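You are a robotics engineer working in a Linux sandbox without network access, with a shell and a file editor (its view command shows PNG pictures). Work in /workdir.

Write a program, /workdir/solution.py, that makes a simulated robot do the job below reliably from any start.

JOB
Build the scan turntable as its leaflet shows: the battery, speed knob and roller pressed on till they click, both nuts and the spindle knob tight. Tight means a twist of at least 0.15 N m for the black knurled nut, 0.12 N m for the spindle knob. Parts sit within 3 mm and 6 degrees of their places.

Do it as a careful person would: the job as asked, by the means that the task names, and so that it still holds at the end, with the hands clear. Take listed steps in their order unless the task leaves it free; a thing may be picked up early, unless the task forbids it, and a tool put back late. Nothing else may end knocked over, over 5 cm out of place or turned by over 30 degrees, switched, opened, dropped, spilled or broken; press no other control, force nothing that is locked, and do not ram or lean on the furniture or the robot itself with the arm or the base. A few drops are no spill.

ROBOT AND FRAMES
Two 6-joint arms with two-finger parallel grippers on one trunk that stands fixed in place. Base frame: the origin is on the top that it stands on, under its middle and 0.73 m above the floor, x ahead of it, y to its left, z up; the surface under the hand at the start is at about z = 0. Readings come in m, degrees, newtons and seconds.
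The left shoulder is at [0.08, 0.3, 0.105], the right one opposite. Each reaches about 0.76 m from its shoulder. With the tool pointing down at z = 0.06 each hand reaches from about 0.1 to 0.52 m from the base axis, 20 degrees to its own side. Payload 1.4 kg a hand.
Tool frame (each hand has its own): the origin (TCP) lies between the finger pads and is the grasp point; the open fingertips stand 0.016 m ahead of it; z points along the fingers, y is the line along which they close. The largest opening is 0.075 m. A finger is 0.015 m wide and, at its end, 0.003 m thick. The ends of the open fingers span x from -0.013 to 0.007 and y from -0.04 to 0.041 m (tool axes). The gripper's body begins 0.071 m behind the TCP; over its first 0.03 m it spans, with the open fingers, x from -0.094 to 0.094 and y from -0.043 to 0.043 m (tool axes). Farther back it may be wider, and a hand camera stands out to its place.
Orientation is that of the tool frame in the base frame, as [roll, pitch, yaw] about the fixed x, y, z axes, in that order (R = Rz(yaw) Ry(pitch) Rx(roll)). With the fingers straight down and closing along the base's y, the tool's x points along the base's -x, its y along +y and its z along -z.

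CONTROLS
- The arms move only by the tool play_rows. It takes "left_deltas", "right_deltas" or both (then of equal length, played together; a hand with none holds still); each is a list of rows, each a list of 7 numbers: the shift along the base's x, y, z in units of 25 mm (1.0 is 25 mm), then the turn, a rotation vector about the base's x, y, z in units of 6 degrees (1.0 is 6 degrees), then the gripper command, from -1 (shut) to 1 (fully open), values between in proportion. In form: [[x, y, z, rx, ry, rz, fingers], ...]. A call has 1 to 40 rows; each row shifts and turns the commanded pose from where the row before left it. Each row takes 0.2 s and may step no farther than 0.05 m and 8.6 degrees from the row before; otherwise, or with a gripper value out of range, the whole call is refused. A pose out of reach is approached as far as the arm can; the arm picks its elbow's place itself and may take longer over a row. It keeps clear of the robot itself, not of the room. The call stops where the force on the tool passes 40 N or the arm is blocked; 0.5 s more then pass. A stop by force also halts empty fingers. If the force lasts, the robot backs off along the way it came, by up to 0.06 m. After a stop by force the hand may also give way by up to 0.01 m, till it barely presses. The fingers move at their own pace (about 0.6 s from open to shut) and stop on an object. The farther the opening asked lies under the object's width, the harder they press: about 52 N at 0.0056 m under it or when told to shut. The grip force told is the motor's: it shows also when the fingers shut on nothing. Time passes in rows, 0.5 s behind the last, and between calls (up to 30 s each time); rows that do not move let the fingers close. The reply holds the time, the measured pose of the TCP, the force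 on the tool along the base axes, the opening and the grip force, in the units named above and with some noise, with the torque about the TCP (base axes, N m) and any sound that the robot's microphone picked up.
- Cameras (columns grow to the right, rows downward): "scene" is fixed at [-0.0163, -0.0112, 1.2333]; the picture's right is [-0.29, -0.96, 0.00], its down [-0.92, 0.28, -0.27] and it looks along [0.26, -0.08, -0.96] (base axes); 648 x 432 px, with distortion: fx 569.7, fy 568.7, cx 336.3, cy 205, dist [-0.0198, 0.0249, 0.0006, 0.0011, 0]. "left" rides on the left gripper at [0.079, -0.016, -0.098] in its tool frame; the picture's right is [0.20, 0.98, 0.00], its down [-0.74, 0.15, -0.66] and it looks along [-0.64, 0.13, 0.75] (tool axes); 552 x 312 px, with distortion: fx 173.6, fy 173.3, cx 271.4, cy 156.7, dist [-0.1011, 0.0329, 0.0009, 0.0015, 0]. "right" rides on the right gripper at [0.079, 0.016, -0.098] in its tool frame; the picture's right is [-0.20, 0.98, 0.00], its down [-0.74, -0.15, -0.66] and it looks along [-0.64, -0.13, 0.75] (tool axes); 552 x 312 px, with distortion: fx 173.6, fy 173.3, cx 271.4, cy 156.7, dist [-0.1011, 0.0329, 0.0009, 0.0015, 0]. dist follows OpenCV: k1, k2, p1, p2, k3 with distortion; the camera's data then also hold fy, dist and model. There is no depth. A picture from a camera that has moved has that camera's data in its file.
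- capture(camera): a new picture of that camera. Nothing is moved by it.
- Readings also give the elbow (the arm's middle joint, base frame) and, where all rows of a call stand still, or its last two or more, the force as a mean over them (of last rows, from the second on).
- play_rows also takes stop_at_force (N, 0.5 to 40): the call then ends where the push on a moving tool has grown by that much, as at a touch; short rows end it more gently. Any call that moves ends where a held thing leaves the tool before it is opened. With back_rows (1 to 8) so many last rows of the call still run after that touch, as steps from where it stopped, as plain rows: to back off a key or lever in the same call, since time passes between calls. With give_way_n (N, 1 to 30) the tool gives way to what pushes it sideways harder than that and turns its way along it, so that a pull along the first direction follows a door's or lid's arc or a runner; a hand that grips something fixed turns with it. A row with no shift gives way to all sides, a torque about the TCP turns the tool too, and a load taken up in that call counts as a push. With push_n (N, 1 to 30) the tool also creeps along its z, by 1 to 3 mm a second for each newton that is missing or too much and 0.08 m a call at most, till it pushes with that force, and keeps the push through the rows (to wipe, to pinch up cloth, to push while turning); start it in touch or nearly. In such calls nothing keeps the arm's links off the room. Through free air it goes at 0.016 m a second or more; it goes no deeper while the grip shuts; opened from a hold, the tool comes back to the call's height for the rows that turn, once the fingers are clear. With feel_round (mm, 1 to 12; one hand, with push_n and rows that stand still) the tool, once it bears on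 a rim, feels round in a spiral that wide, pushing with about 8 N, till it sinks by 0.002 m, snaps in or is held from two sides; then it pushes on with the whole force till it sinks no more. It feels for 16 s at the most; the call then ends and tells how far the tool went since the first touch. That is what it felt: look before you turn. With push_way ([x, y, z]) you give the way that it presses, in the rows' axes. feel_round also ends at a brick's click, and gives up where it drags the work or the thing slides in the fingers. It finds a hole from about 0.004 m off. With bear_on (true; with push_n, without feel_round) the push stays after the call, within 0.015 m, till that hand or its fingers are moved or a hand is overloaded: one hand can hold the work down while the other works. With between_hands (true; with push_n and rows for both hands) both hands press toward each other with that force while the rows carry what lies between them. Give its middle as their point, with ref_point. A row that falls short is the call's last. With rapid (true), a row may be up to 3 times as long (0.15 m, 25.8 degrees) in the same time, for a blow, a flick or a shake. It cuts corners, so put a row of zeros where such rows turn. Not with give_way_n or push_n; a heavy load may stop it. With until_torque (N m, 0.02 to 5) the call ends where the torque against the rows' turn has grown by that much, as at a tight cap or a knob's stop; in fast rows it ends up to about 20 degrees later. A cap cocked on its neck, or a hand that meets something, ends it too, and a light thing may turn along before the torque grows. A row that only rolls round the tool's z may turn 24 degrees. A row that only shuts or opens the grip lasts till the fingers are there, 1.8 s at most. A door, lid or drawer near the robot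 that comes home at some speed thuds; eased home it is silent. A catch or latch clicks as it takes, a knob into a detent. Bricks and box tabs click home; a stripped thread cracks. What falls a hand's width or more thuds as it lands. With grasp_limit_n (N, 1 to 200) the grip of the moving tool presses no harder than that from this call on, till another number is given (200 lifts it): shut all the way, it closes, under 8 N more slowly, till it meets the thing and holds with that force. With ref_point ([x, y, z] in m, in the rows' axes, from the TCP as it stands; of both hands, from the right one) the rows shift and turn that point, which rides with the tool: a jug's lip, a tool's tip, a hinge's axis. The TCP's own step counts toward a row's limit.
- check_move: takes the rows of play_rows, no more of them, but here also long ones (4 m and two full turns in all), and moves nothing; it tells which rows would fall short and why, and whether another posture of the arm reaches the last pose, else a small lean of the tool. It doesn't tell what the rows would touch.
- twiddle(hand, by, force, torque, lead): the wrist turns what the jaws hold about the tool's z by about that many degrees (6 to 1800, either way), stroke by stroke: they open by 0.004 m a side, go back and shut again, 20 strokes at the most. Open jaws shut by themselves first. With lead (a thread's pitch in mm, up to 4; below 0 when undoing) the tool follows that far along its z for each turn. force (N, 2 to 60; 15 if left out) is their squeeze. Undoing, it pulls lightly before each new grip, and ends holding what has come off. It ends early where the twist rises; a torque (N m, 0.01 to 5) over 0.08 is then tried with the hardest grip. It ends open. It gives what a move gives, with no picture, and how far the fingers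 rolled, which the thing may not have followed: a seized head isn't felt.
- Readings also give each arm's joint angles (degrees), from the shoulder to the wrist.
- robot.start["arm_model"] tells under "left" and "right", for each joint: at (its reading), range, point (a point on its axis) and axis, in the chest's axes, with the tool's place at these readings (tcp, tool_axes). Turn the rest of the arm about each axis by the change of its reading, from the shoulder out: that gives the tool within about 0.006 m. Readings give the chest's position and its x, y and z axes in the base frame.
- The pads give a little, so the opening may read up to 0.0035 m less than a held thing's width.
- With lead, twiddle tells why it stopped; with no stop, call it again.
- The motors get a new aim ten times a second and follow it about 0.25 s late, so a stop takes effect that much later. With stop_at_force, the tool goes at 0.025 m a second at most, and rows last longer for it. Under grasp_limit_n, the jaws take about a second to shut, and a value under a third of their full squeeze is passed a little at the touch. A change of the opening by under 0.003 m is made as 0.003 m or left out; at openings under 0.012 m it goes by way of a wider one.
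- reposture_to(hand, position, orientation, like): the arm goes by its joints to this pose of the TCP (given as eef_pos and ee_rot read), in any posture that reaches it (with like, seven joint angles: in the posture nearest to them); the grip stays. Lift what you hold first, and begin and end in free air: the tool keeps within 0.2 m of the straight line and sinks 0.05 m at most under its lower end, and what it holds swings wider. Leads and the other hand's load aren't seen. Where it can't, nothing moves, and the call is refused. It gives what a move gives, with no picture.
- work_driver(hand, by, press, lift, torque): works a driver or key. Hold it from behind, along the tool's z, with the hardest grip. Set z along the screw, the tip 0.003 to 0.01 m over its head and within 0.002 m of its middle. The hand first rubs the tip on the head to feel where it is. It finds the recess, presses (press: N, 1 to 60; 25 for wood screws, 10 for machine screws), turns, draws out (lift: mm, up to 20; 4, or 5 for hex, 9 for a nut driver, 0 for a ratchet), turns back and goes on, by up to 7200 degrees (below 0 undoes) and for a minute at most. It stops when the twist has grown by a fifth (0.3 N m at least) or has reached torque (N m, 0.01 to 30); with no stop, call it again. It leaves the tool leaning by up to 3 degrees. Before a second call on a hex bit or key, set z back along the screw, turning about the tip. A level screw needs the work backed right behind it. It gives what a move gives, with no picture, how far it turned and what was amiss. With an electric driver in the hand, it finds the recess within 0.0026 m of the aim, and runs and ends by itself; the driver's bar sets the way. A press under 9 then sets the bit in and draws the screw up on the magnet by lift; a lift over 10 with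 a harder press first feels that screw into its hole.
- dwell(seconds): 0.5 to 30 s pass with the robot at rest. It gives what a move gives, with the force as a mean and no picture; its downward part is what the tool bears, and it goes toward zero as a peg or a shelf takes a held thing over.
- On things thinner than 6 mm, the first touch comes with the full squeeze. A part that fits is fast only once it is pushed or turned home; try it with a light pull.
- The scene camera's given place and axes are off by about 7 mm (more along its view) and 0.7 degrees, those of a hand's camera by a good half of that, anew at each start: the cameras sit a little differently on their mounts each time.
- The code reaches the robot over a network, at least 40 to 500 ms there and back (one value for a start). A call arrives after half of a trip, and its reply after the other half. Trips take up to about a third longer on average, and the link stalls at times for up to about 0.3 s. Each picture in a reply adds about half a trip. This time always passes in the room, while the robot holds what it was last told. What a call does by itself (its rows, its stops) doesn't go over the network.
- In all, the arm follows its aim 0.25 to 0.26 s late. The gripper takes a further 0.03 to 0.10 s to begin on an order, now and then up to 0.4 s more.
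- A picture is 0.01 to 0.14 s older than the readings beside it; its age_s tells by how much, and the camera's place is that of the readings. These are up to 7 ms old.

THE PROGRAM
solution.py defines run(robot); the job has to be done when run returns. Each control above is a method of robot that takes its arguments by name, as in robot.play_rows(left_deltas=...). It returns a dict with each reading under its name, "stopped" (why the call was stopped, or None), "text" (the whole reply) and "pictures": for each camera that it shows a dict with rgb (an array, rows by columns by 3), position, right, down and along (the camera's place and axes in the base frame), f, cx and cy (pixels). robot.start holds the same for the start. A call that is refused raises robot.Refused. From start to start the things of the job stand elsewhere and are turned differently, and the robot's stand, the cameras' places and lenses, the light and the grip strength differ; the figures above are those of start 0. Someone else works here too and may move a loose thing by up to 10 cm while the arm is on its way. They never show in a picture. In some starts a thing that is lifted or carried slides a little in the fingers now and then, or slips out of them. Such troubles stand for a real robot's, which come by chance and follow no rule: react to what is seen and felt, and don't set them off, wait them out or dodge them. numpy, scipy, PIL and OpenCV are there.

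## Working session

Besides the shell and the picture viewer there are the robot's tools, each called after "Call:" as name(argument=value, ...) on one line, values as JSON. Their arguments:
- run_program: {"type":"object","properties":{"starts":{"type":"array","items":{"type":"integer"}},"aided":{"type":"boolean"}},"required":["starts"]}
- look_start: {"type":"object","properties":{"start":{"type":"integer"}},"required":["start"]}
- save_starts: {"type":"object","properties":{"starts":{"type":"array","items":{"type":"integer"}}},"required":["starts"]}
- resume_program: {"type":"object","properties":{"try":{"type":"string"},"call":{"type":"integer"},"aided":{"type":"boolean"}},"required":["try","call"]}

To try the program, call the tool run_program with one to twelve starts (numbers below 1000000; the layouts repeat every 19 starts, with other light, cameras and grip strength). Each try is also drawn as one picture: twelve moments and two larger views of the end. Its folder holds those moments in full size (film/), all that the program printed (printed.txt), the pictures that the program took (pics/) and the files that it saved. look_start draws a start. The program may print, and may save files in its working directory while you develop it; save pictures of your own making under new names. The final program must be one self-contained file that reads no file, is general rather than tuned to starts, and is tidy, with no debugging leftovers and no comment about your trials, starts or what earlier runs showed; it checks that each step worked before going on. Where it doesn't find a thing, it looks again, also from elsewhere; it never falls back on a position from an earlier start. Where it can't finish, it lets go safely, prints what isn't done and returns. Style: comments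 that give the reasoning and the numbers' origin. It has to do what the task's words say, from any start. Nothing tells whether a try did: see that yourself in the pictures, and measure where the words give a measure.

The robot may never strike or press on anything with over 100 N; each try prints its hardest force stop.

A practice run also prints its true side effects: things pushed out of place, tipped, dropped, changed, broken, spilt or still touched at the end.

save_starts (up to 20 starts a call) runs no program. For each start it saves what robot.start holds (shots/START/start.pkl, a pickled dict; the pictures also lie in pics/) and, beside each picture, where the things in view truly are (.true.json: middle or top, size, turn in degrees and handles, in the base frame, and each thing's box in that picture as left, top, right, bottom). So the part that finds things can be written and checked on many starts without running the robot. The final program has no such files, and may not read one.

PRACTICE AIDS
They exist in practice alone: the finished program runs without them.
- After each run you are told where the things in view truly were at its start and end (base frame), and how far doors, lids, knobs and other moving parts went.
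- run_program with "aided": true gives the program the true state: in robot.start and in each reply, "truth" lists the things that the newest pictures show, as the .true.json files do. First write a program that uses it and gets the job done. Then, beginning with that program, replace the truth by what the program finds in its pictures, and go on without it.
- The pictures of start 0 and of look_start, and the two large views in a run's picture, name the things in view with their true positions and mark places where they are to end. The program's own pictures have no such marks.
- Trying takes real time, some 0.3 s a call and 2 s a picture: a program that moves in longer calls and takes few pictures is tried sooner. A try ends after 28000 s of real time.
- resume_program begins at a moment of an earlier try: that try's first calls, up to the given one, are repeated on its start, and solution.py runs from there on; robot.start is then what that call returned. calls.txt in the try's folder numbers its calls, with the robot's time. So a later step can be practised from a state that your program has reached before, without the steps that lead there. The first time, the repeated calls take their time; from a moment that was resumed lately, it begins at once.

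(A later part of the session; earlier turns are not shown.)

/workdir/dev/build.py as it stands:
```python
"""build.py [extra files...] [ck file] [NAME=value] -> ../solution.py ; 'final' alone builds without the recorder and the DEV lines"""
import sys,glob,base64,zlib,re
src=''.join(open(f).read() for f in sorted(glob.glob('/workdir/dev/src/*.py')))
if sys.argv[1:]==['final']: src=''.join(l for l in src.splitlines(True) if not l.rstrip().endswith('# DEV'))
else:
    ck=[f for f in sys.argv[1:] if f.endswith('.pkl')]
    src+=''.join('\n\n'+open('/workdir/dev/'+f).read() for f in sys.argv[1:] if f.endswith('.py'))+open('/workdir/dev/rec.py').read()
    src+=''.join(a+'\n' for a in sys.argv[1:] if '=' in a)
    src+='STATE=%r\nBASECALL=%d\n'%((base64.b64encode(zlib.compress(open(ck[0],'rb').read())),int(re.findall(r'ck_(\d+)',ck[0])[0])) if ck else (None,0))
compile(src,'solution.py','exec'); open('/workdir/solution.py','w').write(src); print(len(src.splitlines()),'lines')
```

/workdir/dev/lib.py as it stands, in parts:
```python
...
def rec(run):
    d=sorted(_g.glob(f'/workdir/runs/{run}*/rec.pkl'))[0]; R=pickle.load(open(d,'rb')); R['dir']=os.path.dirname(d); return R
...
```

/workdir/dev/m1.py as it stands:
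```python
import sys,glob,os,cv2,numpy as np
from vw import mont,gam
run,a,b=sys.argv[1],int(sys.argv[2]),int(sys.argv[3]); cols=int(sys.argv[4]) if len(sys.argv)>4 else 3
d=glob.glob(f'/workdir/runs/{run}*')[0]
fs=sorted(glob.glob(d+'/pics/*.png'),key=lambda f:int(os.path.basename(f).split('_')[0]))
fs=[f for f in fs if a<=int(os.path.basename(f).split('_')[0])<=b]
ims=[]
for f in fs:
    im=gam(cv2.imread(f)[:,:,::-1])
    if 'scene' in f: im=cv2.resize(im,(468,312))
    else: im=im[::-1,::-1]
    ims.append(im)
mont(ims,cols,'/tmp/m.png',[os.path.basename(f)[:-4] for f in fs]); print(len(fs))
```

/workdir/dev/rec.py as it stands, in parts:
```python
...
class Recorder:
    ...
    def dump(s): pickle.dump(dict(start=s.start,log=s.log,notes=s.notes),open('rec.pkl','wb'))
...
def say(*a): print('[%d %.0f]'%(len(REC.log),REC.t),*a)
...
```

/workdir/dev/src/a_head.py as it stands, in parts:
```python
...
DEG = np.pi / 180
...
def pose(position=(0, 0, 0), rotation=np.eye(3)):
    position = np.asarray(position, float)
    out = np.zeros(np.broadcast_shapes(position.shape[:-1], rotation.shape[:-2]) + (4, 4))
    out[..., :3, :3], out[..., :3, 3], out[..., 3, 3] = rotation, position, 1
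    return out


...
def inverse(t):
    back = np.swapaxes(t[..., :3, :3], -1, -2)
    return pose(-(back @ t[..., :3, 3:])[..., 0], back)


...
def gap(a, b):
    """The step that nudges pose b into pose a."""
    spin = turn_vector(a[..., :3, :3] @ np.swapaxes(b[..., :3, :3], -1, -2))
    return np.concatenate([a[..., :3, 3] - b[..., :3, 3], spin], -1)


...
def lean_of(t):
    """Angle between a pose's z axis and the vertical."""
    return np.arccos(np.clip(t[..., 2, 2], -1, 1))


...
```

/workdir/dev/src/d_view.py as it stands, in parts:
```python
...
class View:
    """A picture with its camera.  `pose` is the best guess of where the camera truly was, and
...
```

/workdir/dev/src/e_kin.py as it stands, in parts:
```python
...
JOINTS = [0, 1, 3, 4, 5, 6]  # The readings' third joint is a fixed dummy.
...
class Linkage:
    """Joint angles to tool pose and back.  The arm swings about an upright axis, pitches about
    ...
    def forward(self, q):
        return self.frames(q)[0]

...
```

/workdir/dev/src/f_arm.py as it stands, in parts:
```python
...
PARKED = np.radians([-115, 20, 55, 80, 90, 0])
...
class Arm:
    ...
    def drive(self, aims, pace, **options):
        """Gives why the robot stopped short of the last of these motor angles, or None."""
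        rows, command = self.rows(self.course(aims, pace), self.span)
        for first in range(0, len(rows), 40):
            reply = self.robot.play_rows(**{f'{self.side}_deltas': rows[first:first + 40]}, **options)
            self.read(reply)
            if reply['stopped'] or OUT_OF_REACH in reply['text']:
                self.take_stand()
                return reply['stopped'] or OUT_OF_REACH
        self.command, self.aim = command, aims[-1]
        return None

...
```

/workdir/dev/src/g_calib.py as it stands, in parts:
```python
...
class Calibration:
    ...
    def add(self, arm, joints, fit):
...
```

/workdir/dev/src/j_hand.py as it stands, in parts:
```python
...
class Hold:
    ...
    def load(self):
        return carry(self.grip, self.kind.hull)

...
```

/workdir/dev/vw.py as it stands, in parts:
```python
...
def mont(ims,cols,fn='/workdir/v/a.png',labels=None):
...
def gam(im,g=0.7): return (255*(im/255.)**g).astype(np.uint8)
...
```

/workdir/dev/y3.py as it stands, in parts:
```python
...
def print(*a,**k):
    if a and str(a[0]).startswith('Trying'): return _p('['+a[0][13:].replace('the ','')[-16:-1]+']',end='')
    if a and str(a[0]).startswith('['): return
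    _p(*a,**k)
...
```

View /tmp/m.png

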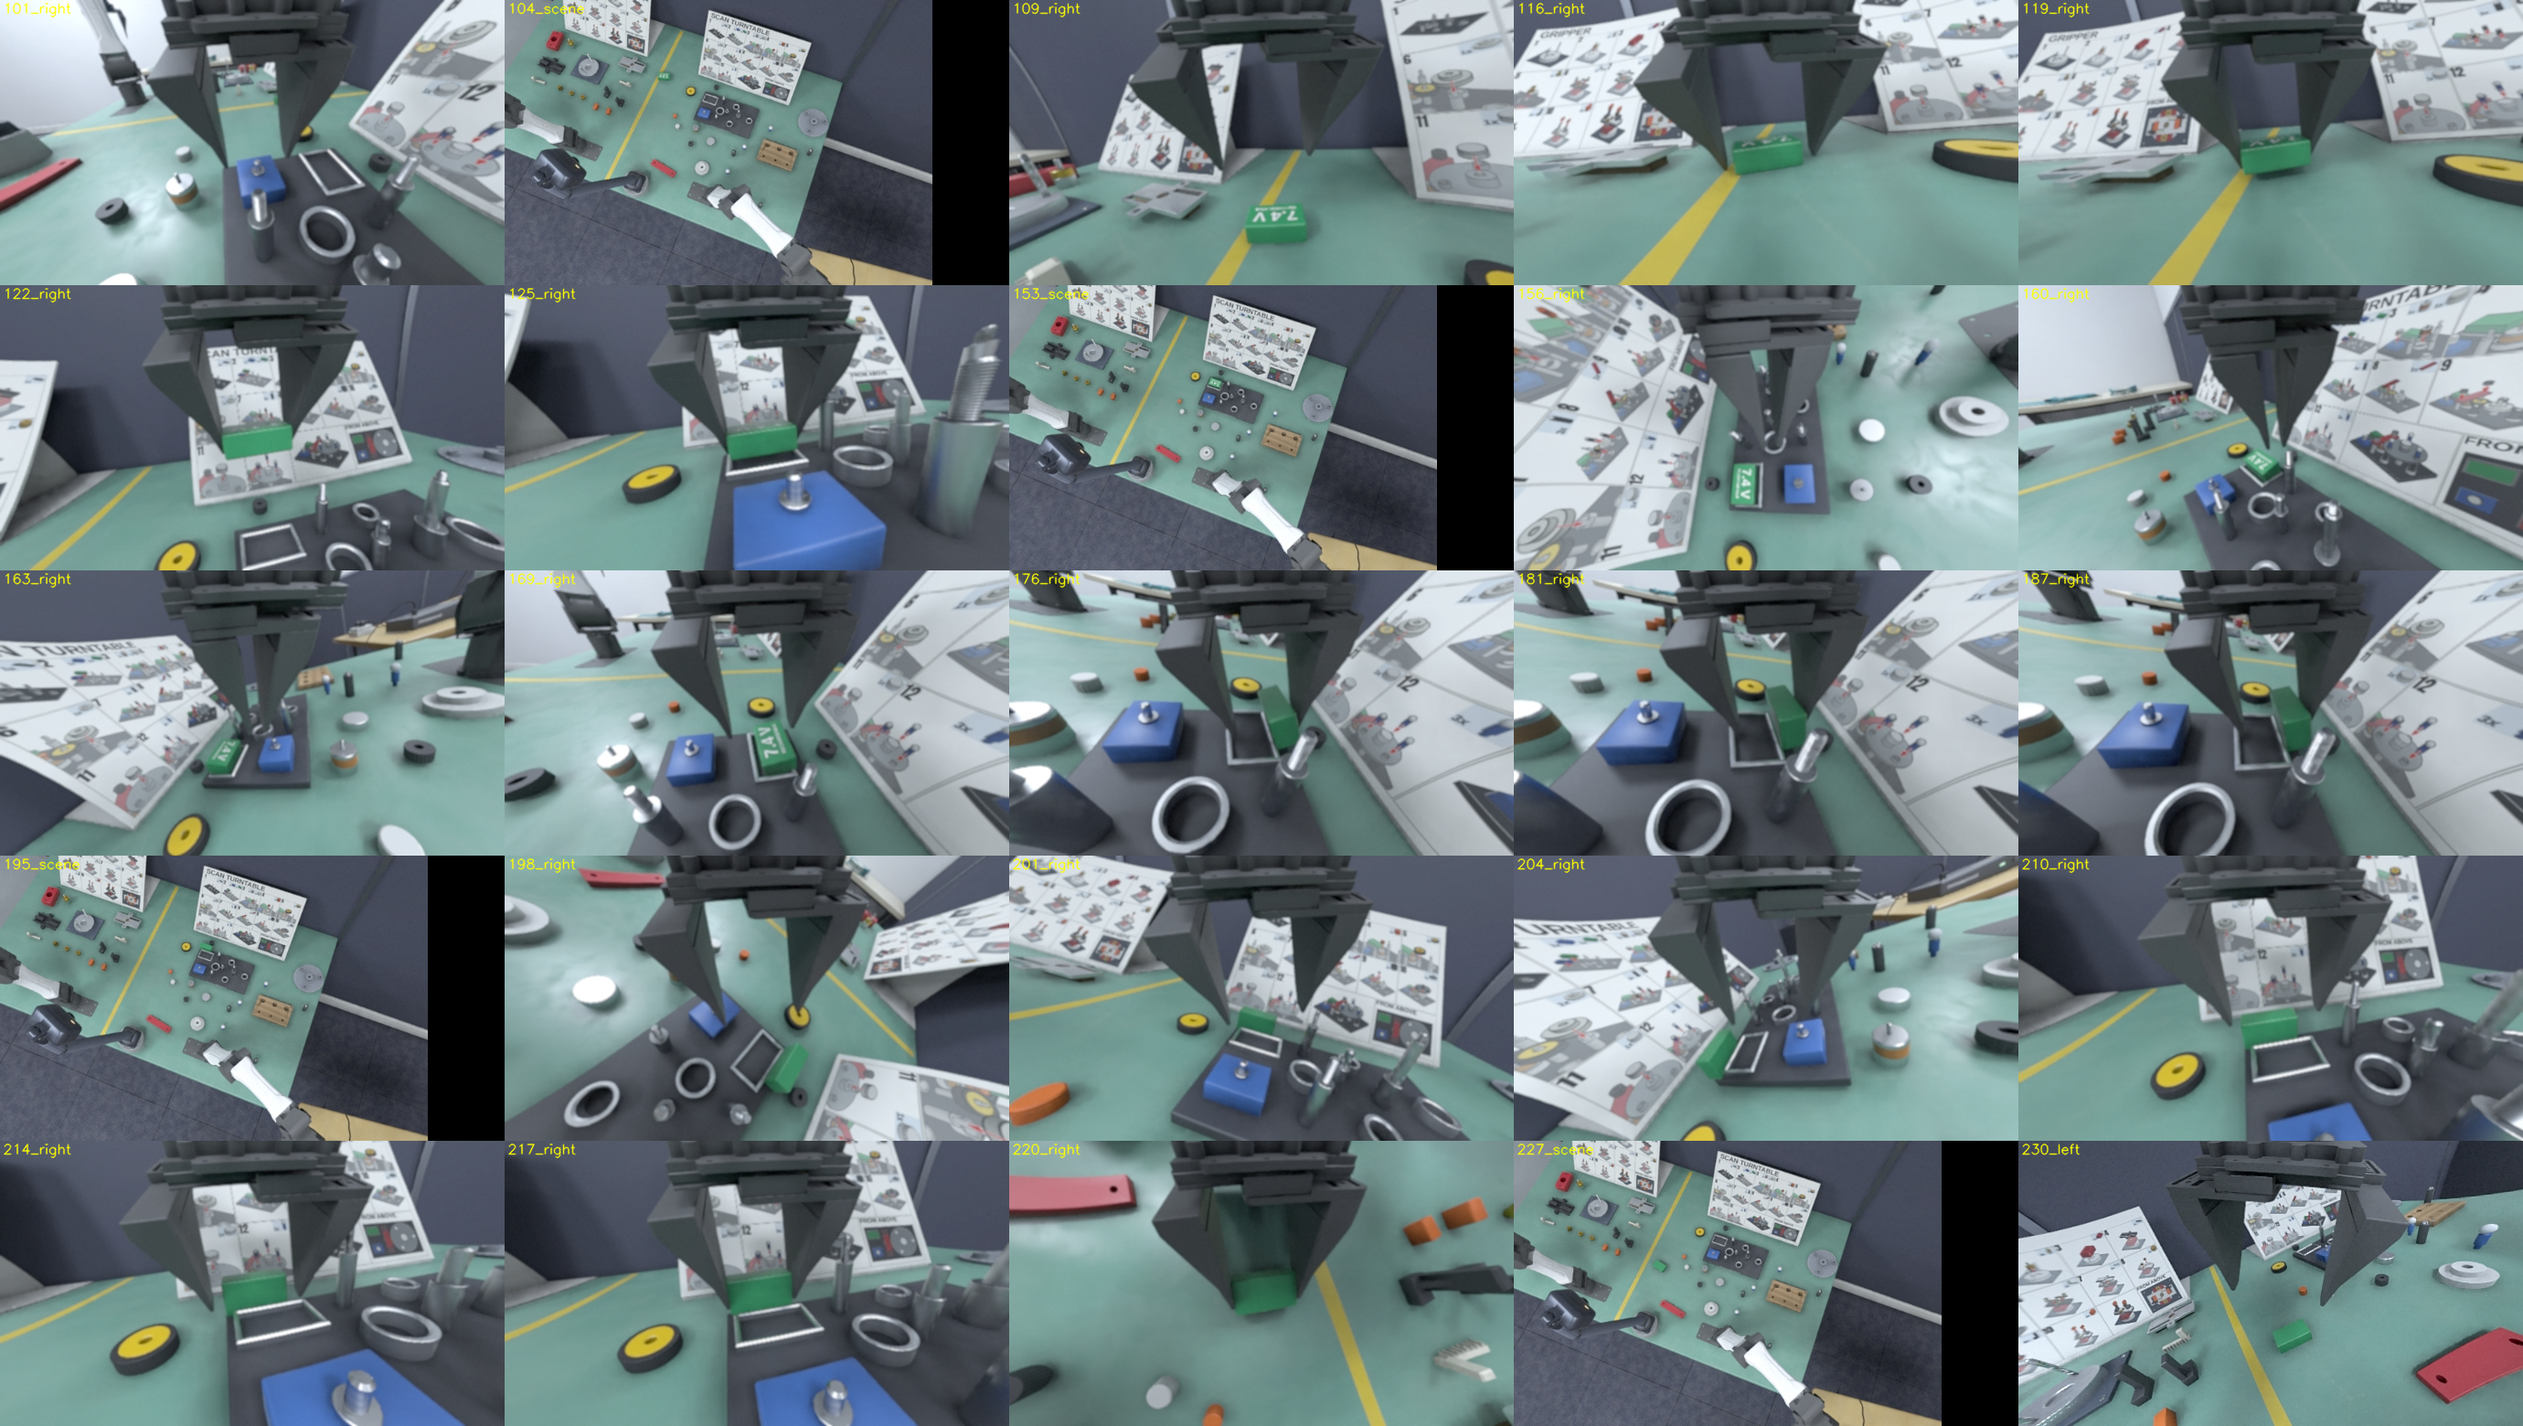

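```bash
cd /workdir/dev; cat > t122.py <<'E'
from lib import *
import glob,collections
rows=[]
for d in sorted(glob.glob('/workdir/runs/0[34]*/rec.pkl'))+sorted(glob.glob('/workdir/runs/050*/rec.pkl')):
    run=os.path.basename(os.path.dirname(d))
    if int(run[:3])<36: continue
    R=pickle.load(open(d,'rb')); N=R['notes']; idx=[i for i,n in enumerate(N) if n['tag']=='move']+[len(N)]
    for a,b in zip(idx,idx[1:]):
        m=N[a]; seg=N[a+1:b]
        if lean_of(m['pose'])>6*DEG: continue
        z=m['grip'][:3,2]; x=m['grip'][:3,0]
        tilt=np.degrees(np.arccos(-z[2]))*(-np.sign(x[2]) if abs(x[2])>1e-6 else 1)
        pk=sum(n['tag']=='peck' for n in seg); sb=[n['text'][:50] for n in seg if n['tag']=='setback']
        rows.append((run,m['kind'],round(tilt),m['target'] is None,pk,sb,m['cost'],m['call']))
pickle.dump(rows,open('/tmp/rows.pkl','wb'))
print(len(rows),len({r[0] for r in rows}),'detours',sum(not r[3] for r in rows))
for t in sorted({r[2] for r in rows}):
    S=[r for r in rows if r[2]==t and r[3]]
    if S: print(t,len(S),'pecks %.1f'%np.mean([r[4] for r in S]),'>8: %.2f'%np.mean([r[4]>8 for r in S]),'setb',collections.Counter(s[:34] for r in S for s in r[5] if 'held thing' not in s and 'slipped' not in s and 'where it was seen' not in s).most_common())
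print('detour setbacks',collections.Counter(s for r in rows if not r[3] for s in r[5]))
print([(r[0],r[1],r[2],r[4],round(r[6],1)) for r in rows if abs(r[2])>=30 and r[3]])
E
time python t122.py
```

```text
1659 107 detours 46
-30 12 pecks 5.0 >8: 0.08 setb [('out of reach', 1), ('the ball post does not sit in its ', 1)]
-20 68 pecks 2.9 >8: 0.01 setb [('no grip takes the marker peg to it', 5), ('there is no room for this grip on ', 3), ('the marker peg does not sit in its', 1), ('the marker peg does not go into it', 1)]
-10 247 pecks 2.9 >8: 0.03 setb [('the motor does not go into its pla', 3), ('no grip takes the bridge to its pl', 3), ('the marker peg is not between the ', 1), ('the battery is not between the fin', 1), ('the marker peg does not sit in its', 1)]
0 3 pecks 2.3 >8: 0.00 setb []
6 55 pecks 2.7 >8: 0.00 setb []
12 523 pecks 3.0 >8: 0.01 setb [('out of reach', 5), ('the speed knob is not between the ', 3), ('no grip takes the nut to its place', 2), ('no grip takes the drum to its plac', 1), ('no grip takes the motor to its pla', 1), ('there is no room for this grip on ', 1)]
18 444 pecks 2.8 >8: 0.01 setb [('no grip takes the nut to its place', 6), ('the motor does not sit in its plac', 2), ('the idler is not between the finge', 1), ('no grip takes the spindle knob to ', 1), ('the bridge is not between the fing', 1), ('the marker peg does not go into it', 1), ('the right arm cannot reach there', 1), ('the roller is not between the fing', 1)]
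24 150 pecks 3.0 >8: 0.00 setb [('out of reach', 1)]
30 86 pecks 2.9 >8: 0.01 setb [('the fallen motor cannot be gripped', 5), ('no grip takes the drum to its plac', 5), ('the nut is not between the fingers', 1)]
36 21 pecks 3.0 >8: 0.00 setb [('the battery is not between the fin', 1)]
45 4 pecks 3.8 >8: 0.00 setb []
detour setbacks Counter({'out of reach': 6, 'the nut is not where it was seen': 2, 'the marker peg is not where it was seen': 1})
[('036_start14', 'idler', 36, 2, np.float64(5.7)), ('036_start14', 'ball post', 30, 2, np.float64(2.8)), ('036_start14', 'spindle knob', 30, 4, np.float64(4.6)), ('036_start21', 'battery', 30, 4, np.float64(3.6)), ('036_start21', 'drum', 30, 4, np.float64(3.7)), ('036_start26', 'drum', 36, 7, np.float64(4.2)), ('036_start29', 'speed controller', 36, 3, np.float64(5.1)), ('036_start29', 'bridge', 30, 2, np.float64(3.6)), ('036_start29', 'nut', 30, 4, np.float64(3.4)), ('036_start33', 'idler', 36, 5, np.float64(5.2)), ('036_start33', 'ball post', 30, 0, np.float64(2.9)), ('036_start33', 'ball post', 30, 2, np.float64(3.6)), ('036_start36', 'battery', 30, 4, np.float64(2.5)), ('036_start36', 'motor', 30, 2, np.float64(3.1)), ('036_start36', 'speed knob', 45, 2, np.float64(7.4)), ('036_start36', 'bridge', 30, 2, np.float64(4.2)), ('036_start37', 'ball post', -30, 2, np.float64(4.9)), ('036_start37', 'nut', 30, 4, np.float64(3.7)), ('036_start37', 'spindle knob', 30, 6, np.float64(5.3)), ('036_start39', 'nut', 30, 4, np.float64(5.0)), ('036_start43', 'drum', 30, 2, np.float64(3.2)), ('037_start42', 'ball post', -30, 2, np.float64(5.8)), ('038_start44', 'speed controller', 30, 3, np.float64(3.5)), ('038_start44', 'motor', 45, 2, np.float64(8.1)), ('038_start44', 'speed knob', 30, 4, np.float64(3.2)), ('038_start44', 'ball post', 30, 4,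 np.float64(3.4)), ('038_start46', 'motor', 30, 0, np.float64(3.3)), ('038_start48', 'bridge', 30, 3, np.float64(3.6)), ('038_start48', 'nut', 30, 0, np.float64(3.4)), ('038_start48', 'nut', 30, 4, np.float64(4.0)), ('038_start49', 'drum', 30, 3, np.float64(3.3)), ('038_start51', 'spindle knob', 36, 4, np.float64(5.9)), ('038_start52', 'idler', 36, 3, np.float64(4.6)), ('038_start52', 'ball post', 30, 0, np.float64(3.3)), ('038_start52', 'ball post', 30, 2, np.float64(4.0)), ('038_start53', 'roller', -30, 2, np.float64(6.1)), ('038_start53', 'ball post', 30, 2, np.float64(2.8)), ('038_start54', 'idler', 36, 2, np.float64(4.2)), ('038_start56', 'speed controller', 30, 2, np.float64(2.9)), ('038_start56', 'spindle knob', 30, 5, np.float64(5.3)), ('038_start61', 'ball post', -30, 5, np.float64(5.6)), ('040_start44', 'speed controller', 30, 3, np.float64(3.5)), ('040_start44', 'speed knob', 30, 2, np.float64(3.2)), ('040_start44', 'ball post', 30, 2, np.float64(3.7)), ('040_start46', 'motor', 30, 2, np.float64(3.2)), ('040_start46', 'idler', 30, 3, np.float64(3.3)), ('040_start52', 'idler', 36, 2, np.float64(4.8)), ('040_start57', 'battery', 36, 4, np.float64(4.1)), ('040_start58', 'nut', 30, 6, np.float64(4.5)), ('040_start59', 'battery', 30, 11, np.float64(3.7)), ('040_start59', 'drum', 30, 2, np.float64(3.7)), ('040_start62', 'drum', 30, 4, np.float64(3.2)), ('040_start63', 'speed controller', 30, 3, np.float64(3.4)), ('040_start74', 'battery', 30, 5, np.float64(2.4)), ('040_start74', 'motor', 30, 2, np.float64(3.0)), ('040_start74', 'speed knob', 45, 7, np.float64(6.7)), ('040_start74', 'bridge', 30, 2, np.float64(4.2)), ('042_start105', 'idler', 30, 2, np.float64(2.9)), ('042_start105', 'ball post', -30, 2, np.float64(6.1)), ('042_start105', 'bridge', 30, 3, np.float64(3.6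)), ('042_start105', 'nut', 30, 5, np.float64(3.4)), ('042_start110', 'roller', -30, 2, np.float64(4.3)), ('042_start110', 'ball post', 30, 2, np.float64(2.9)), ('042_start111', 'idler', 36, 2, np.float64(4.1)), ('042_start113', 'spindle knob', 30, 4, np.float64(5.1)), ('042_start16', 'idler', 36, 2, np.float64(4.1)), ('042_start209', 'battery', 36, 4, np.float64(4.1)), ('042_start64', 'drum', 36, 4, np.float64(4.2)), ('042_start65', 'idler', 30, 2, np.float64(3.2)), ('042_start65', 'bridge', 30, 3, np.float64(3.9)), ('042_start67', 'bridge', 30, 4, np.float64(3.6)), ('042_start67', 'nut', 30, 4, np.float64(3.4)), ('042_start68', 'drum', 30, 4, np.float64(3.3)), ('046_start300', 'roller', -30, 2, np.float64(4.4)), ('046_start300', 'ball post', 30, 2, np.float64(2.8)), ('046_start303', 'spindle knob', 30, 5, np.float64(5.2)), ('046_start306', 'battery', 30, 6, np.float64(3.7)), ('046_start306', 'idler', 30, 2, np.float64(3.0)), ('046_start306', 'drum', 30, 2, np.float64(3.6)), ('046_start318', 'idler', 30, 2, np.float64(4.4)), ('046_start328', 'drum', 30, 2, np.float64(3.2)), ('046_start339', 'idler', 36, 2, np.float64(4.2)), ('046_start356', 'idler', 30, 2, np.float64(4.1)), ('046_start357', 'roller', -30, 0, np.float64(5.1)), ('046_start357', 'idler', 45, 4, np.float64(7.9)), ('046_start357', 'ball post', 30, 2, np.float64(3.2)), ('047_start301', 'idler', 36, 2, np.float64(4.3)), ('047_start400', 'nut', 36, 4, np.float64(5.8)), ('047_start401', 'battery', 30, 7, np.float64(3.6)), ('047_start401', 'drum', 30, 2, np.float64(3.5)), ('047_start403', 'ball post', -30, 8, np.float64(5.5)), ('047_start404', 'drum', 30, 2, np.float64(3.2)), ('047_start405', 'speed controller', 30, 3, np.float64(3.5)), ('047_start405', 'marker peg', 30, 4, np.float64(3.6)), ('047_start406', 'drum',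 36, 2, np.float64(4.2)), ('047_start407', 'idler', 30, 4, np.float64(3.2)), ('048_start409', 'idler', 30, 2, np.float64(3.0)), ('048_start409', 'ball post', -30, 4, np.float64(6.1)), ('048_start409', 'bridge', 30, 2, np.float64(3.6)), ('048_start409', 'nut', 30, 4, np.float64(3.4)), ('048_start410', 'drum', 30, 2, np.float64(3.3)), ('048_start413', 'idler', 36, 2, np.float64(5.4)), ('048_start414', 'roller', -30, 24, np.float64(4.4)), ('048_start414', 'ball post', 30, 2, np.float64(3.3)), ('048_start415', 'idler', 36, 2, np.float64(4.1)), ('048_start416', 'battery', 30, 5, np.float64(2.4)), ('048_start416', 'motor', 30, 2, np.float64(3.0)), ('048_start416', 'bridge', 30, 2, np.float64(4.0)), ('048_start417', 'spindle knob', 30, 4, np.float64(5.3)), ('048_start418', 'battery', 36, 4, np.float64(4.1)), ('048_start419', 'nut', 30, 5, np.float64(4.7)), ('048_start420', 'battery', 36, 0, np.float64(4.1)), ('048_start420', 'drum', 30, 2, np.float64(3.5)), ('049_start404', 'drum', 30, 0, np.float64(3.2)), ('049_start49', 'drum', 30, 0, np.float64(3.3)), ('049_start68', 'drum', 30, 0, np.float64(3.3)), ('050_start14', 'marker peg', 30, 0, np.float64(3.0)), ('050_start404', 'drum', 30, 2, np.float64(3.2)), ('050_start411', 'ball post', 30, 3, np.float64(3.7)), ('050_start48', 'ball post', -30, 7, np.float64(5.7)), ('050_start49', 'drum', 30, 2, np.float64(3.3)), ('050_start68', 'drum', 30, 0, np.float64(3.4)), ('050_start68', 'drum', 30, 3, np.float64(4.0))]
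real	0m9.917s
user	0m9.641s
sys	0m0.184s
```

```bash
cd /workdir/dev; cat ../runs/055_start437/printed.txt; sed -i 's/    ims.append(im)/    ims.append(cv2.resize(im,(400,226),interpolation=cv2.INTER_AREA))/' m1.py; python m1.py 055_start437 228 410 5
```

```text
Trying anew: stopped in row 6 (right hand): the arm was blocked (hand on something outside); the commanded pose is now the measured one.
Trying anew: the fingers did not close on the battery.
Trying anew: the battery is not between the fingers.
Trying anew: the battery is not where it was seen.
Trying anew: the battery is not where it was seen.
Trying anew: stopped in row 4 (right hand): the force on the tool passed its limit at 42 N (the readings are from after the stop); the commanded pose is now the measured one.
Giving up: there were too many setbacks.  Not fitted: battery, motor, speed knob, roller, idler, drum, ball post, ball post, ball post, bridge, nut, nut, platter, spindle knob, marker peg, marker peg, marker peg.
45
```

View /tmp/m.png

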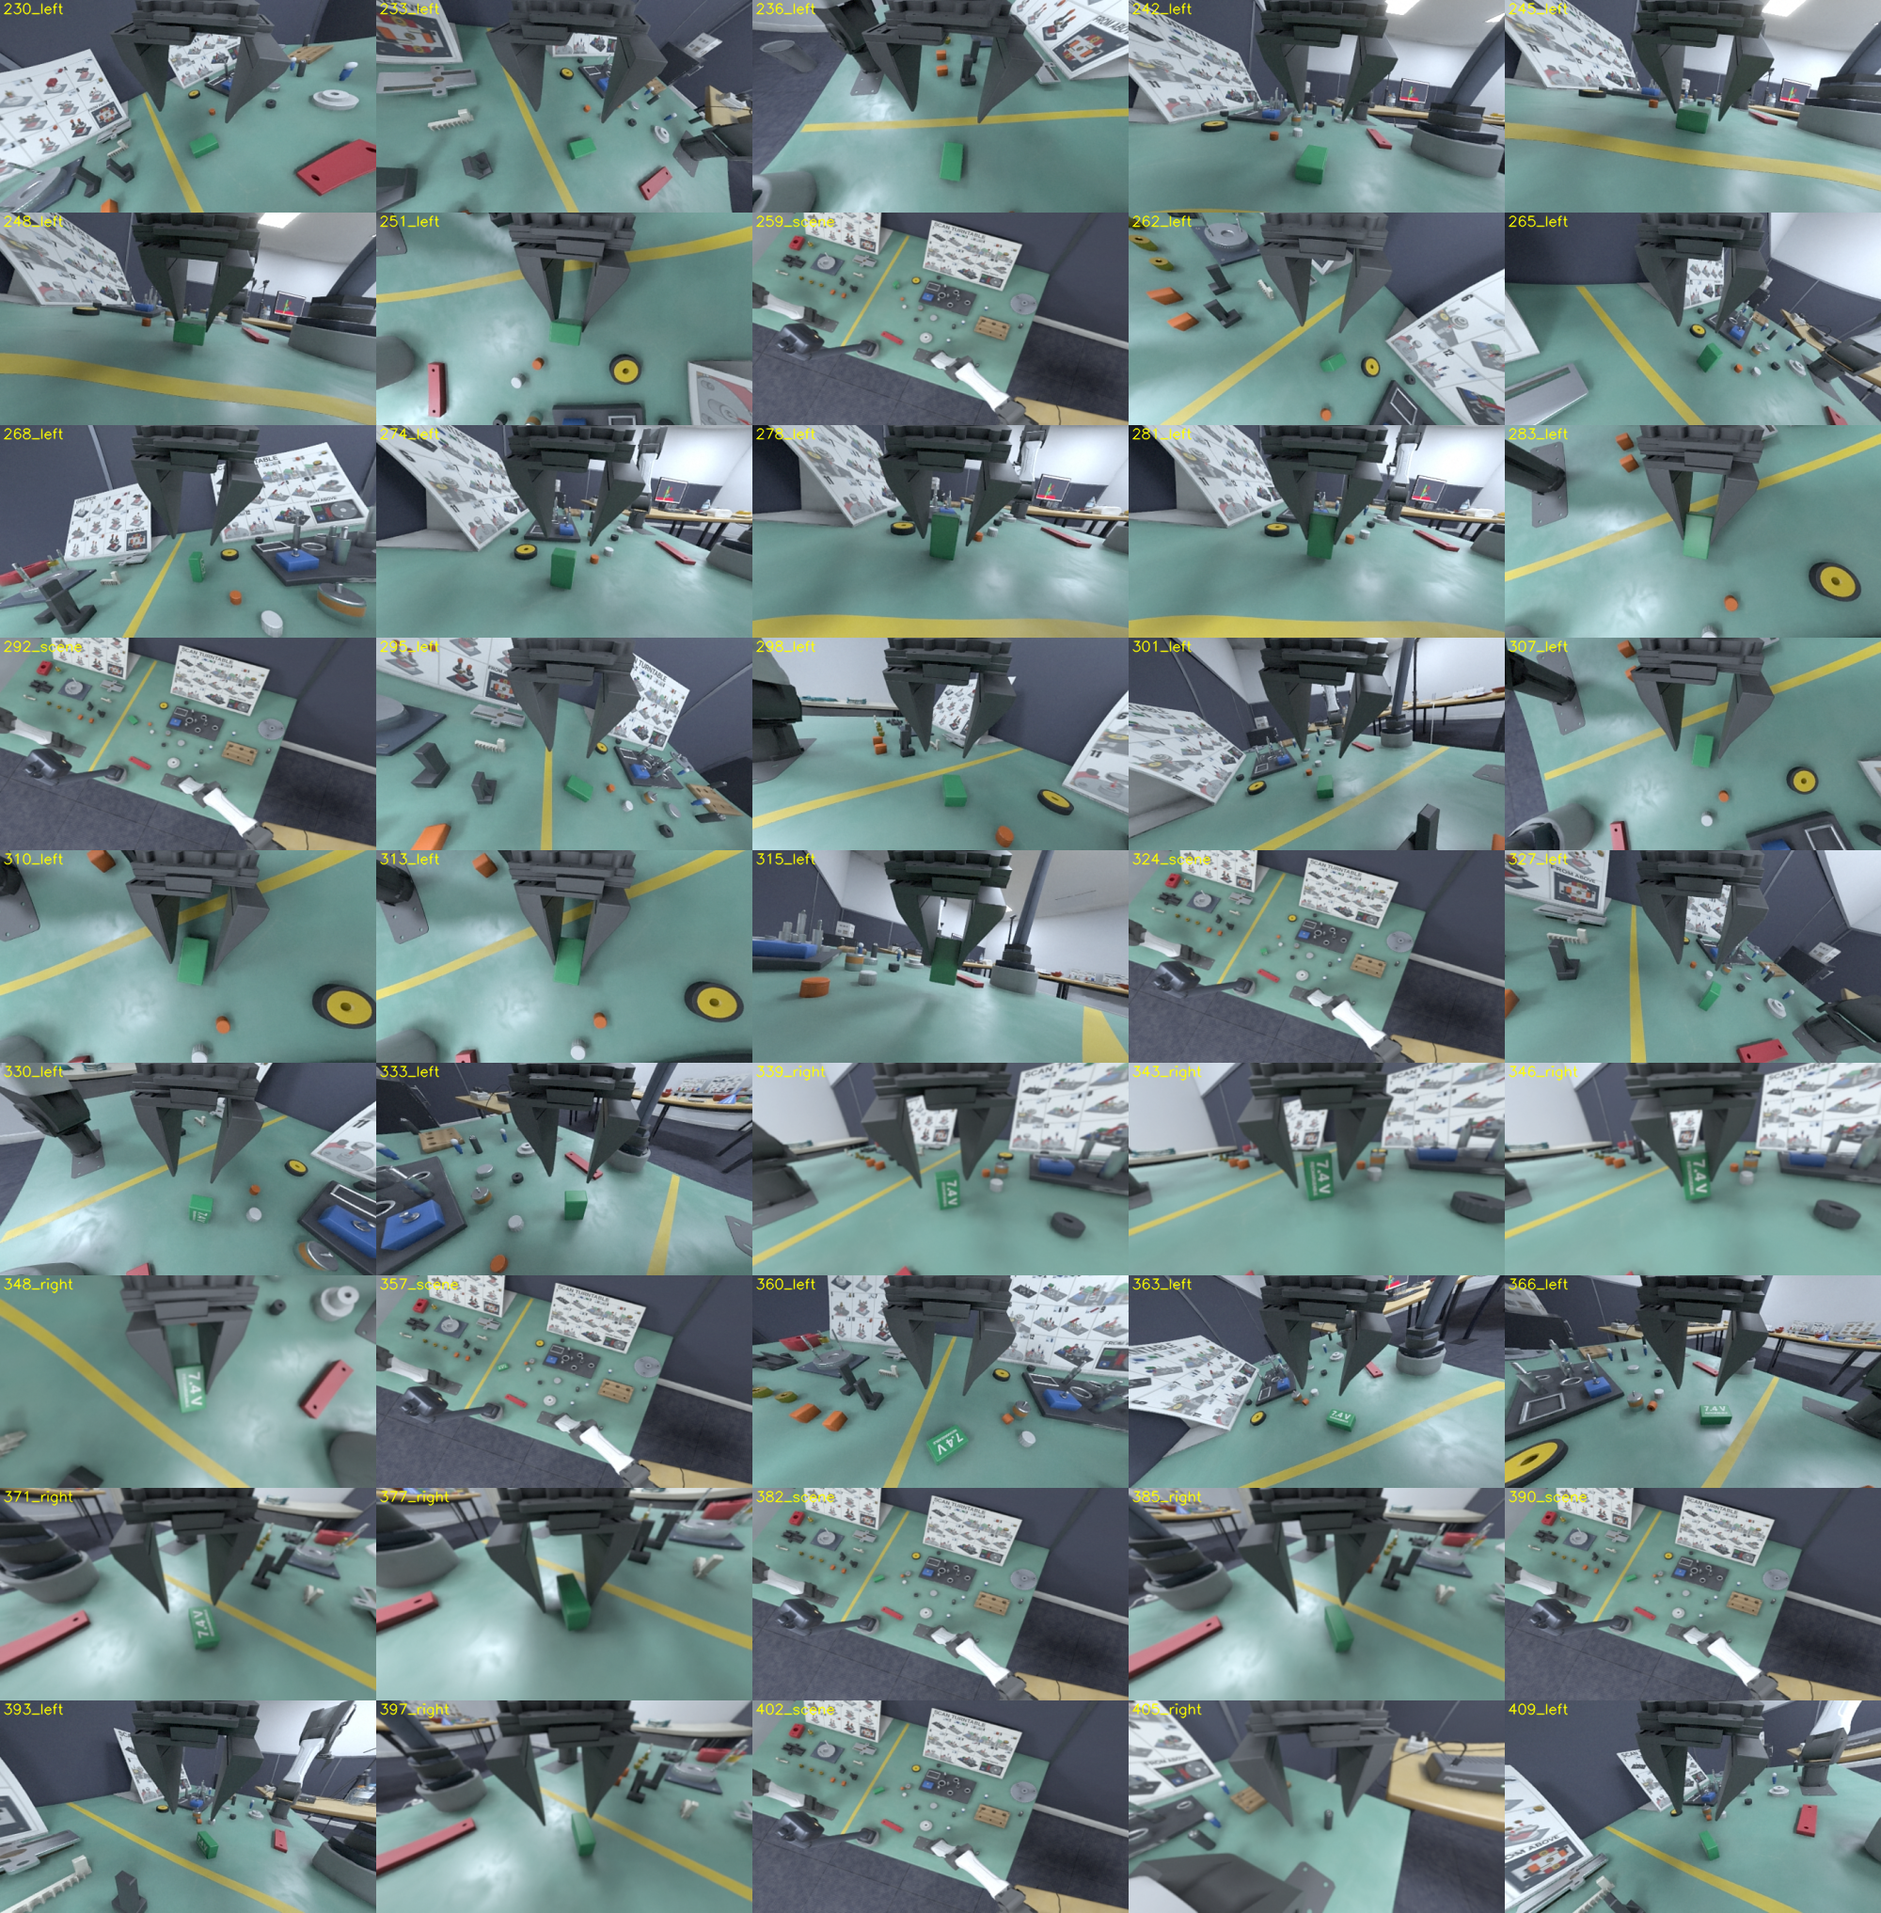

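```bash
cd /workdir/dev; cat > t123.py <<'E'
from lib import *
def V(run,i,side='right'):
    f=f'/workdir/runs/{run}/pics/{i:03d}_{side}.json'
    p=json.load(open(f)); p['rgb']=cv2.imread(f[:-4]+'png')[:,:,::-1]; v=View(p); s=1 if side=='right' else -1
    mount=pose([0.079,0.016*s,-0.098],np.array([[-0.2*s,0.98,0],[-0.74,-0.15*s,-0.66],[-0.64,-0.13*s,0.75]]).T)
    u,_,w=np.linalg.svd(mount[:3,:3]); mount[:3,:3]=u@w
    return v,v.pose@inverse(mount)
ims=[];L=[]
for a,b in (109,116),(169,176),(371,377):
    (v,T),(w,U)=V('055_start437',a),V('055_start437',b)
    print(a,b,T[:3,3]*1e3,U[:3,3]*1e3,'move in tool axes',T[:3,:3].T@(U[:3,3]-T[:3,3])*1e3,'y axis',T[:3,1],'z',T[:3,2],'turn',np.degrees(gap(U,T)[3:]))
    for q,i in (v,a),(w,b): ims.append(cv2.resize(gam(q.rgb.astype(np.uint8))[::-1,::-1][90:280,190:380],None,fx=2.5,fy=2.5,interpolation=cv2.INTER_CUBIC)); L.append(i)
mont(ims,3,'/tmp/z.png',L)
E
python t123.py; sed -n 95,190p ../runs/055_start437/calls.txt | tr '\n' ';' | sed 's/play_rows/p/g;s/ s / /g'; echo; sed -n 310,345p ../runs/055_start437/calls.txt | tr '\n' ';' | sed 's/play_rows/p/g;s/ s / /g'
```

```text
109 116 [480.59  95.97  83.56] [479.58  92.79  15.92] move in tool axes [40.42 -3.68 54.21] y axis [-0.49  0.87  0.02] z [ 0.49  0.29 -0.82] turn [ -1.36   0.29 -14.1 ]
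169 176 [ 436.43 -142.69   69.82] [ 455.52 -139.2    35.28] move in tool axes [  3.73 -17.6   35.29] y axis [-1.    0.01 -0.04] z [ 0.04  0.2  -0.98] turn [-2.62 -8.76 -2.03]
371 377 [238.41  59.01  62.85] [255.98  65.13  17.9 ] move in tool axes [ 10.11 -16.44  44.65] y axis [-0.71 -0.71 -0.01] z [-0.03  0.04 -1.  ] turn [-1.81  2.76 -0.58]
95 198.8 capture;96 202.0 p;97 202.1 capture;98 204.2 p;99 206.4 p;100 206.5 capture;101 208.1 p;102 210.5 p;103 213.5 p;104 216.7 p;105 220.3 p;106 223.9 p;107 227.5 p;108 230.7 p;109 232.5 p;110 234.1 p;111 237.3 p;112 238.3 p;113 239.9 p;114 241.1 p;115 242.9 p;116 246.1 p;117 248.3 p;118 250.3 p;119 252.1 p;120 252.9 p;121 253.9 p;122 255.7 p;123 261.5 p;124 261.6 capture;125 265.7 check_move;126 270.9 p;127 271.0 capture;128 271.4 check_move;129 275.8 p;130 275.9 capture;131 276.1 check_move;132 280.7 p;133 280.8 capture;134 302.8 p;135 304.4 check_move;136 304.4 check_move;137 311.7 p;138 311.8 capture;139 317.3 p;140 319.3 p;141 321.9 p;142 323.9 p;143 326.1 p;144 326.2 capture;145 328.3 p;146 330.5 p;147 332.7 p;148 334.9 p;149 335.0 capture;150 337.1 p;151 339.3 p;152 341.5 p;153 343.7 p;154 343.8 capture;155 345.3 p;156 346.3 p;157 347.7 p;158 348.7 p;159 350.5 p;160 357.0 p;161 357.1 capture;162 360.1 check_move;163 367.3 p;164 367.4 capture;165 367.6 check_move;166 371.4 p;167 371.5 capture;168 371.7 check_move;169 375.1 p;170 375.2 capture;171 395.2 p;172 395.6 check_move;173 395.7 check_move;174 401.8 p;175 401.9 capture;176 406.2 p;177 408.8 p;178 410.8 p;179 410.9 capture;180 412.5 p;181 414.0 p;182 414.1 capture;183 421.6 p;184 421.6 capture;185 423.2 p;186 423.9 p;187 425.1 p;188 426.1 p;189 427.9 p;190 436.4 p;
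310 740.8 p;311 742.6 p;312 749.4 p;313 749.5 capture;314 752.6 check_move;315 758.5 p;316 758.5 capture;317 758.7 check_move;318 762.8 p;319 762.8 capture;320 763.0 check_move;321 765.3 p;322 765.4 capture;323 785.2 p;324 785.4 check_move;325 792.7 p;326 792.8 capture;327 796.8 p;328 798.8 p;329 801.2 p;330 803.4 p;331 805.4 p;332 805.5 capture;333 806.6 p;334 807.6 p;335 809.5 p;336 817.1 p;337 817.1 capture;338 820.1 check_move;339 827.5 p;340 827.6 capture;341 832.0 p;342 833.2 p;343 835.0 p;344 842.4 p;345 842.5 capture;
```

View /tmp/z.png

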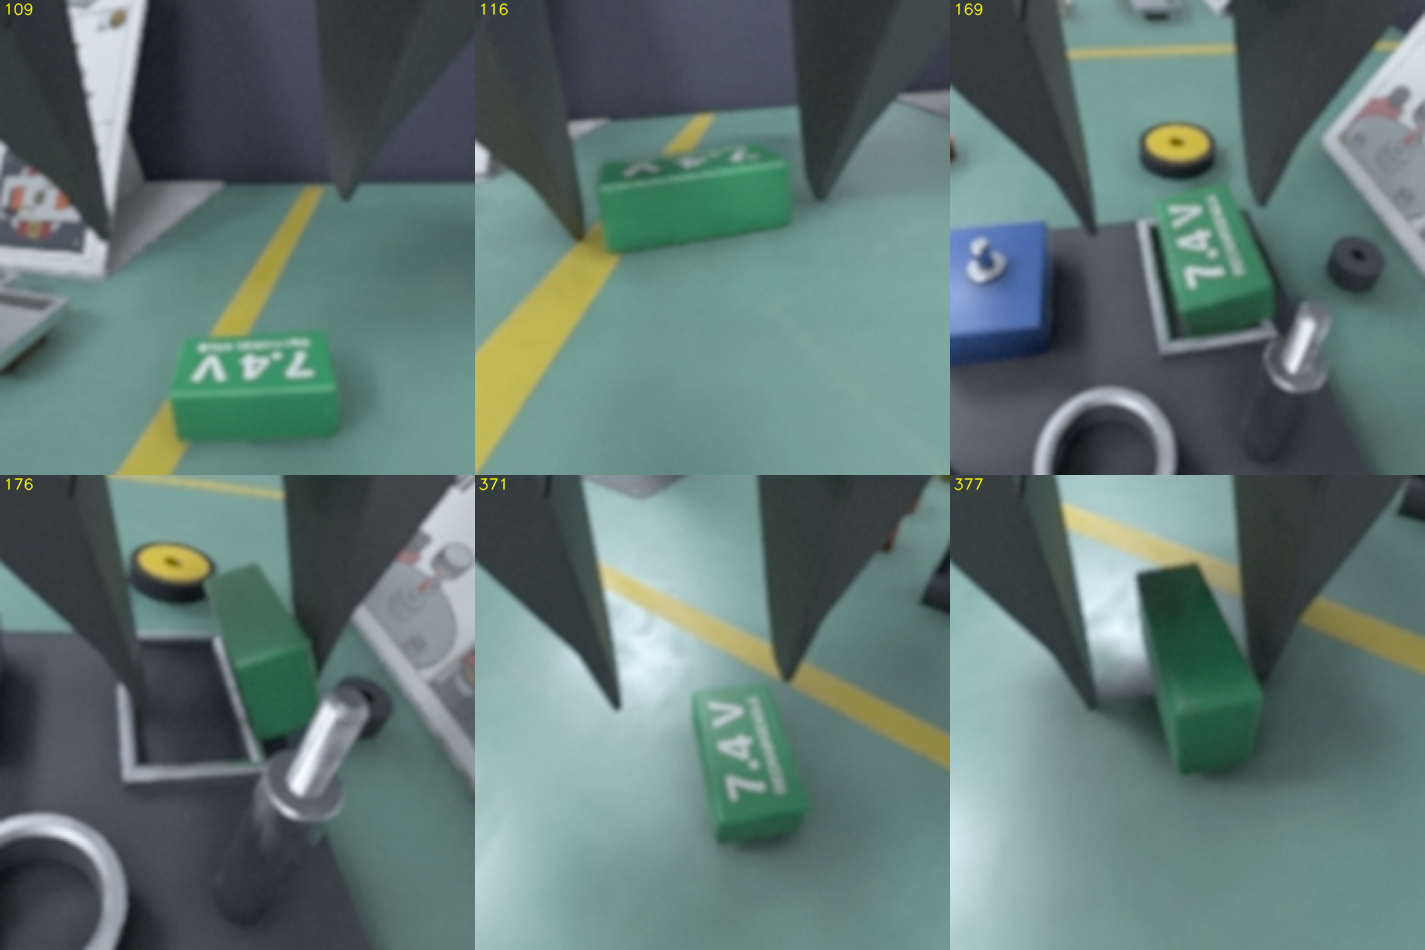

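```bash
cd /workdir/dev; cat > t124.py <<'E'
from lib import *
import glob,collections
out=collections.defaultdict(list)
for d in sorted(glob.glob('/workdir/runs/0[345]*/rec.pkl')):
    run=os.path.basename(os.path.dirname(d))
    if int(run[:3])<36: continue
    R=pickle.load(open(d,'rb'))
    if 'arm_model' not in R['start'] or R['start']['time_s']>1: continue
    M={s:Linkage(R['start']['arm_model'][s],np.array(R['start']['chest position'])) for s in('left','right')}
    last={'left':'none','right':'none'}; moved={'left':1,'right':1}; rd={}
    for i,(name,kw,r,_) in enumerate(R['log']):
        if not isinstance(r,dict): continue
        if name=='play_rows':
            s='left' if 'left_deltas' in kw else 'right'; moved[s]=1; rd[s]=r
            st=r['stopped'] or ('reach' if 'out of reach' in r['text'] else None)
            if st: last[s]=next((k for k in('torque','blocked','left the tool','force','reach') if k in st),st[:40])
        if name=='capture' and kw['camera']=='scene':
            for s in moved:
                if moved[s] and s in rd:
                    q=rd[s]; T=pose(np.array(q[s+'_eef_pos']),Rotation.from_euler('xyz',q[s+'_ee_rot'],degrees=True).as_matrix())
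                    g=gap(T,M[s].forward(PARKED)); out[last[s]].append((np.r_[g[:3]*1e3*[1,1 if s=='left' else -1,1],np.degrees(g[3:])*([1,1,1] if s=='left' else [-1,1,-1])],run,i,s,np.degrees(np.radians(q[s+'_joint angles'])[JOINTS]-PARKED))); moved[s]=0
for k,v in out.items():
    for s in 'left','right':
        A=np.array([x[0] for x in v if x[3]==s])
        if len(A): print(k,s,len(A),'mean',A.mean(0),'std',A.std(0),'max',np.abs(A-A.mean(0)).max(0))
for k in 'blocked','force','left the tool','reach':
    seen=set()
    for x in out[k]:
        if (x[1],x[3]) not in seen: seen.add((x[1],x[3])); print(k,x[1],x[2],x[3],x[0])
E
python t124.py | cut -c1-200 | head -70
```

```text
none left 685 mean [101.13 -39.58  24.25   3.97   0.27 -17.58] std [126.9   48.67  31.14   5.12   0.43  21.92] max [161.89  63.87  43.66   7.61   1.24  28.  ]
none right 878 mean [ 86.81 -34.24  21.08   3.41   0.21 -15.11] std [123.04  47.35  30.04   4.93   0.39  21.27] max [175.89  70.69  47.8    8.29   1.36  30.38]
torque left 50 mean [107.68 -42.34  23.97   3.84  -0.   -18.54] std [128.26  49.4   32.16   5.23   0.52  22.29] max [153.35  59.65  39.42   6.92   1.27  26.74]
torque right 521 mean [106.56 -41.66  24.78   4.01   0.14 -18.6 ] std [127.96  49.13  31.44   5.18   0.45  22.18] max [157.92  62.94  42.54   7.4    1.4   27.49]
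left the tool right 32 mean [ 87.86 -34.82  21.89   3.53   0.21 -15.28] std [123.31  47.23  30.55   5.1    0.35  21.32] max [171.72  66.87  45.74   7.95   0.78  29.75]
reach right 15 mean [-1.83  1.54 -0.9  -0.12  0.22  0.03] std [1.76 2.74 1.47 0.45 0.28 0.39] max [3.71 4.38 2.72 0.8  0.71 0.77]
left the tool 038_start48 242 right [258.38 -98.19  67.01  10.95   0.74 -44.72]
left the tool 040_start60 268 right [257.27 -98.6   67.63  11.48   0.76 -44.8 ]
left the tool 042_start69 678 right [-0.94 -2.31  2.99  0.04  0.12  0.24]
left the tool 046_start332 188 right [-3.53  1.09  4.28  0.47  0.43  0.19]
left the tool 047_start405 679 right [-0.09 -0.77 -4.59 -0.9  -0.42  0.2 ]
left the tool 050_start48 73 right [-2.62 -0.89 -2.59 -0.34  0.24  0.17]
reach 046_start318 303 right [-1.1  -1.91 -3.22 -0.59  0.33 -0.04]
reach 046_start351 306 right [-3.87  4.82 -0.57  0.57 -0.04 -0.73]
reach 046_start357 252 right [-4.53  4.53 -2.67  0.12  0.46  0.47]
```

```bash
cd /workdir/dev; cp ../solution.py final_055.py; rm -rf src_bak21; cp -r src src_bak21; cat > y11.py <<'E'
def run(robot):
    for s in 'left','right':
        M=Linkage(robot.start['arm_model'][s],np.array(robot.start['chest position']))
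        def show(q):
            T=pose(np.array(q[s+'_eef_pos']),Rotation.from_euler('xyz',q[s+'_ee_rot'],degrees=True).as_matrix()); g=gap(T,M.forward(PARKED))
            say(s,g[:3]*1e3,np.degrees(g[3:]),np.array(q[s+'_joint angles'])[JOINTS]-np.degrees(PARKED))
        show(robot.start)
E
python build.py y11.py
```

```text
2768 lines
```

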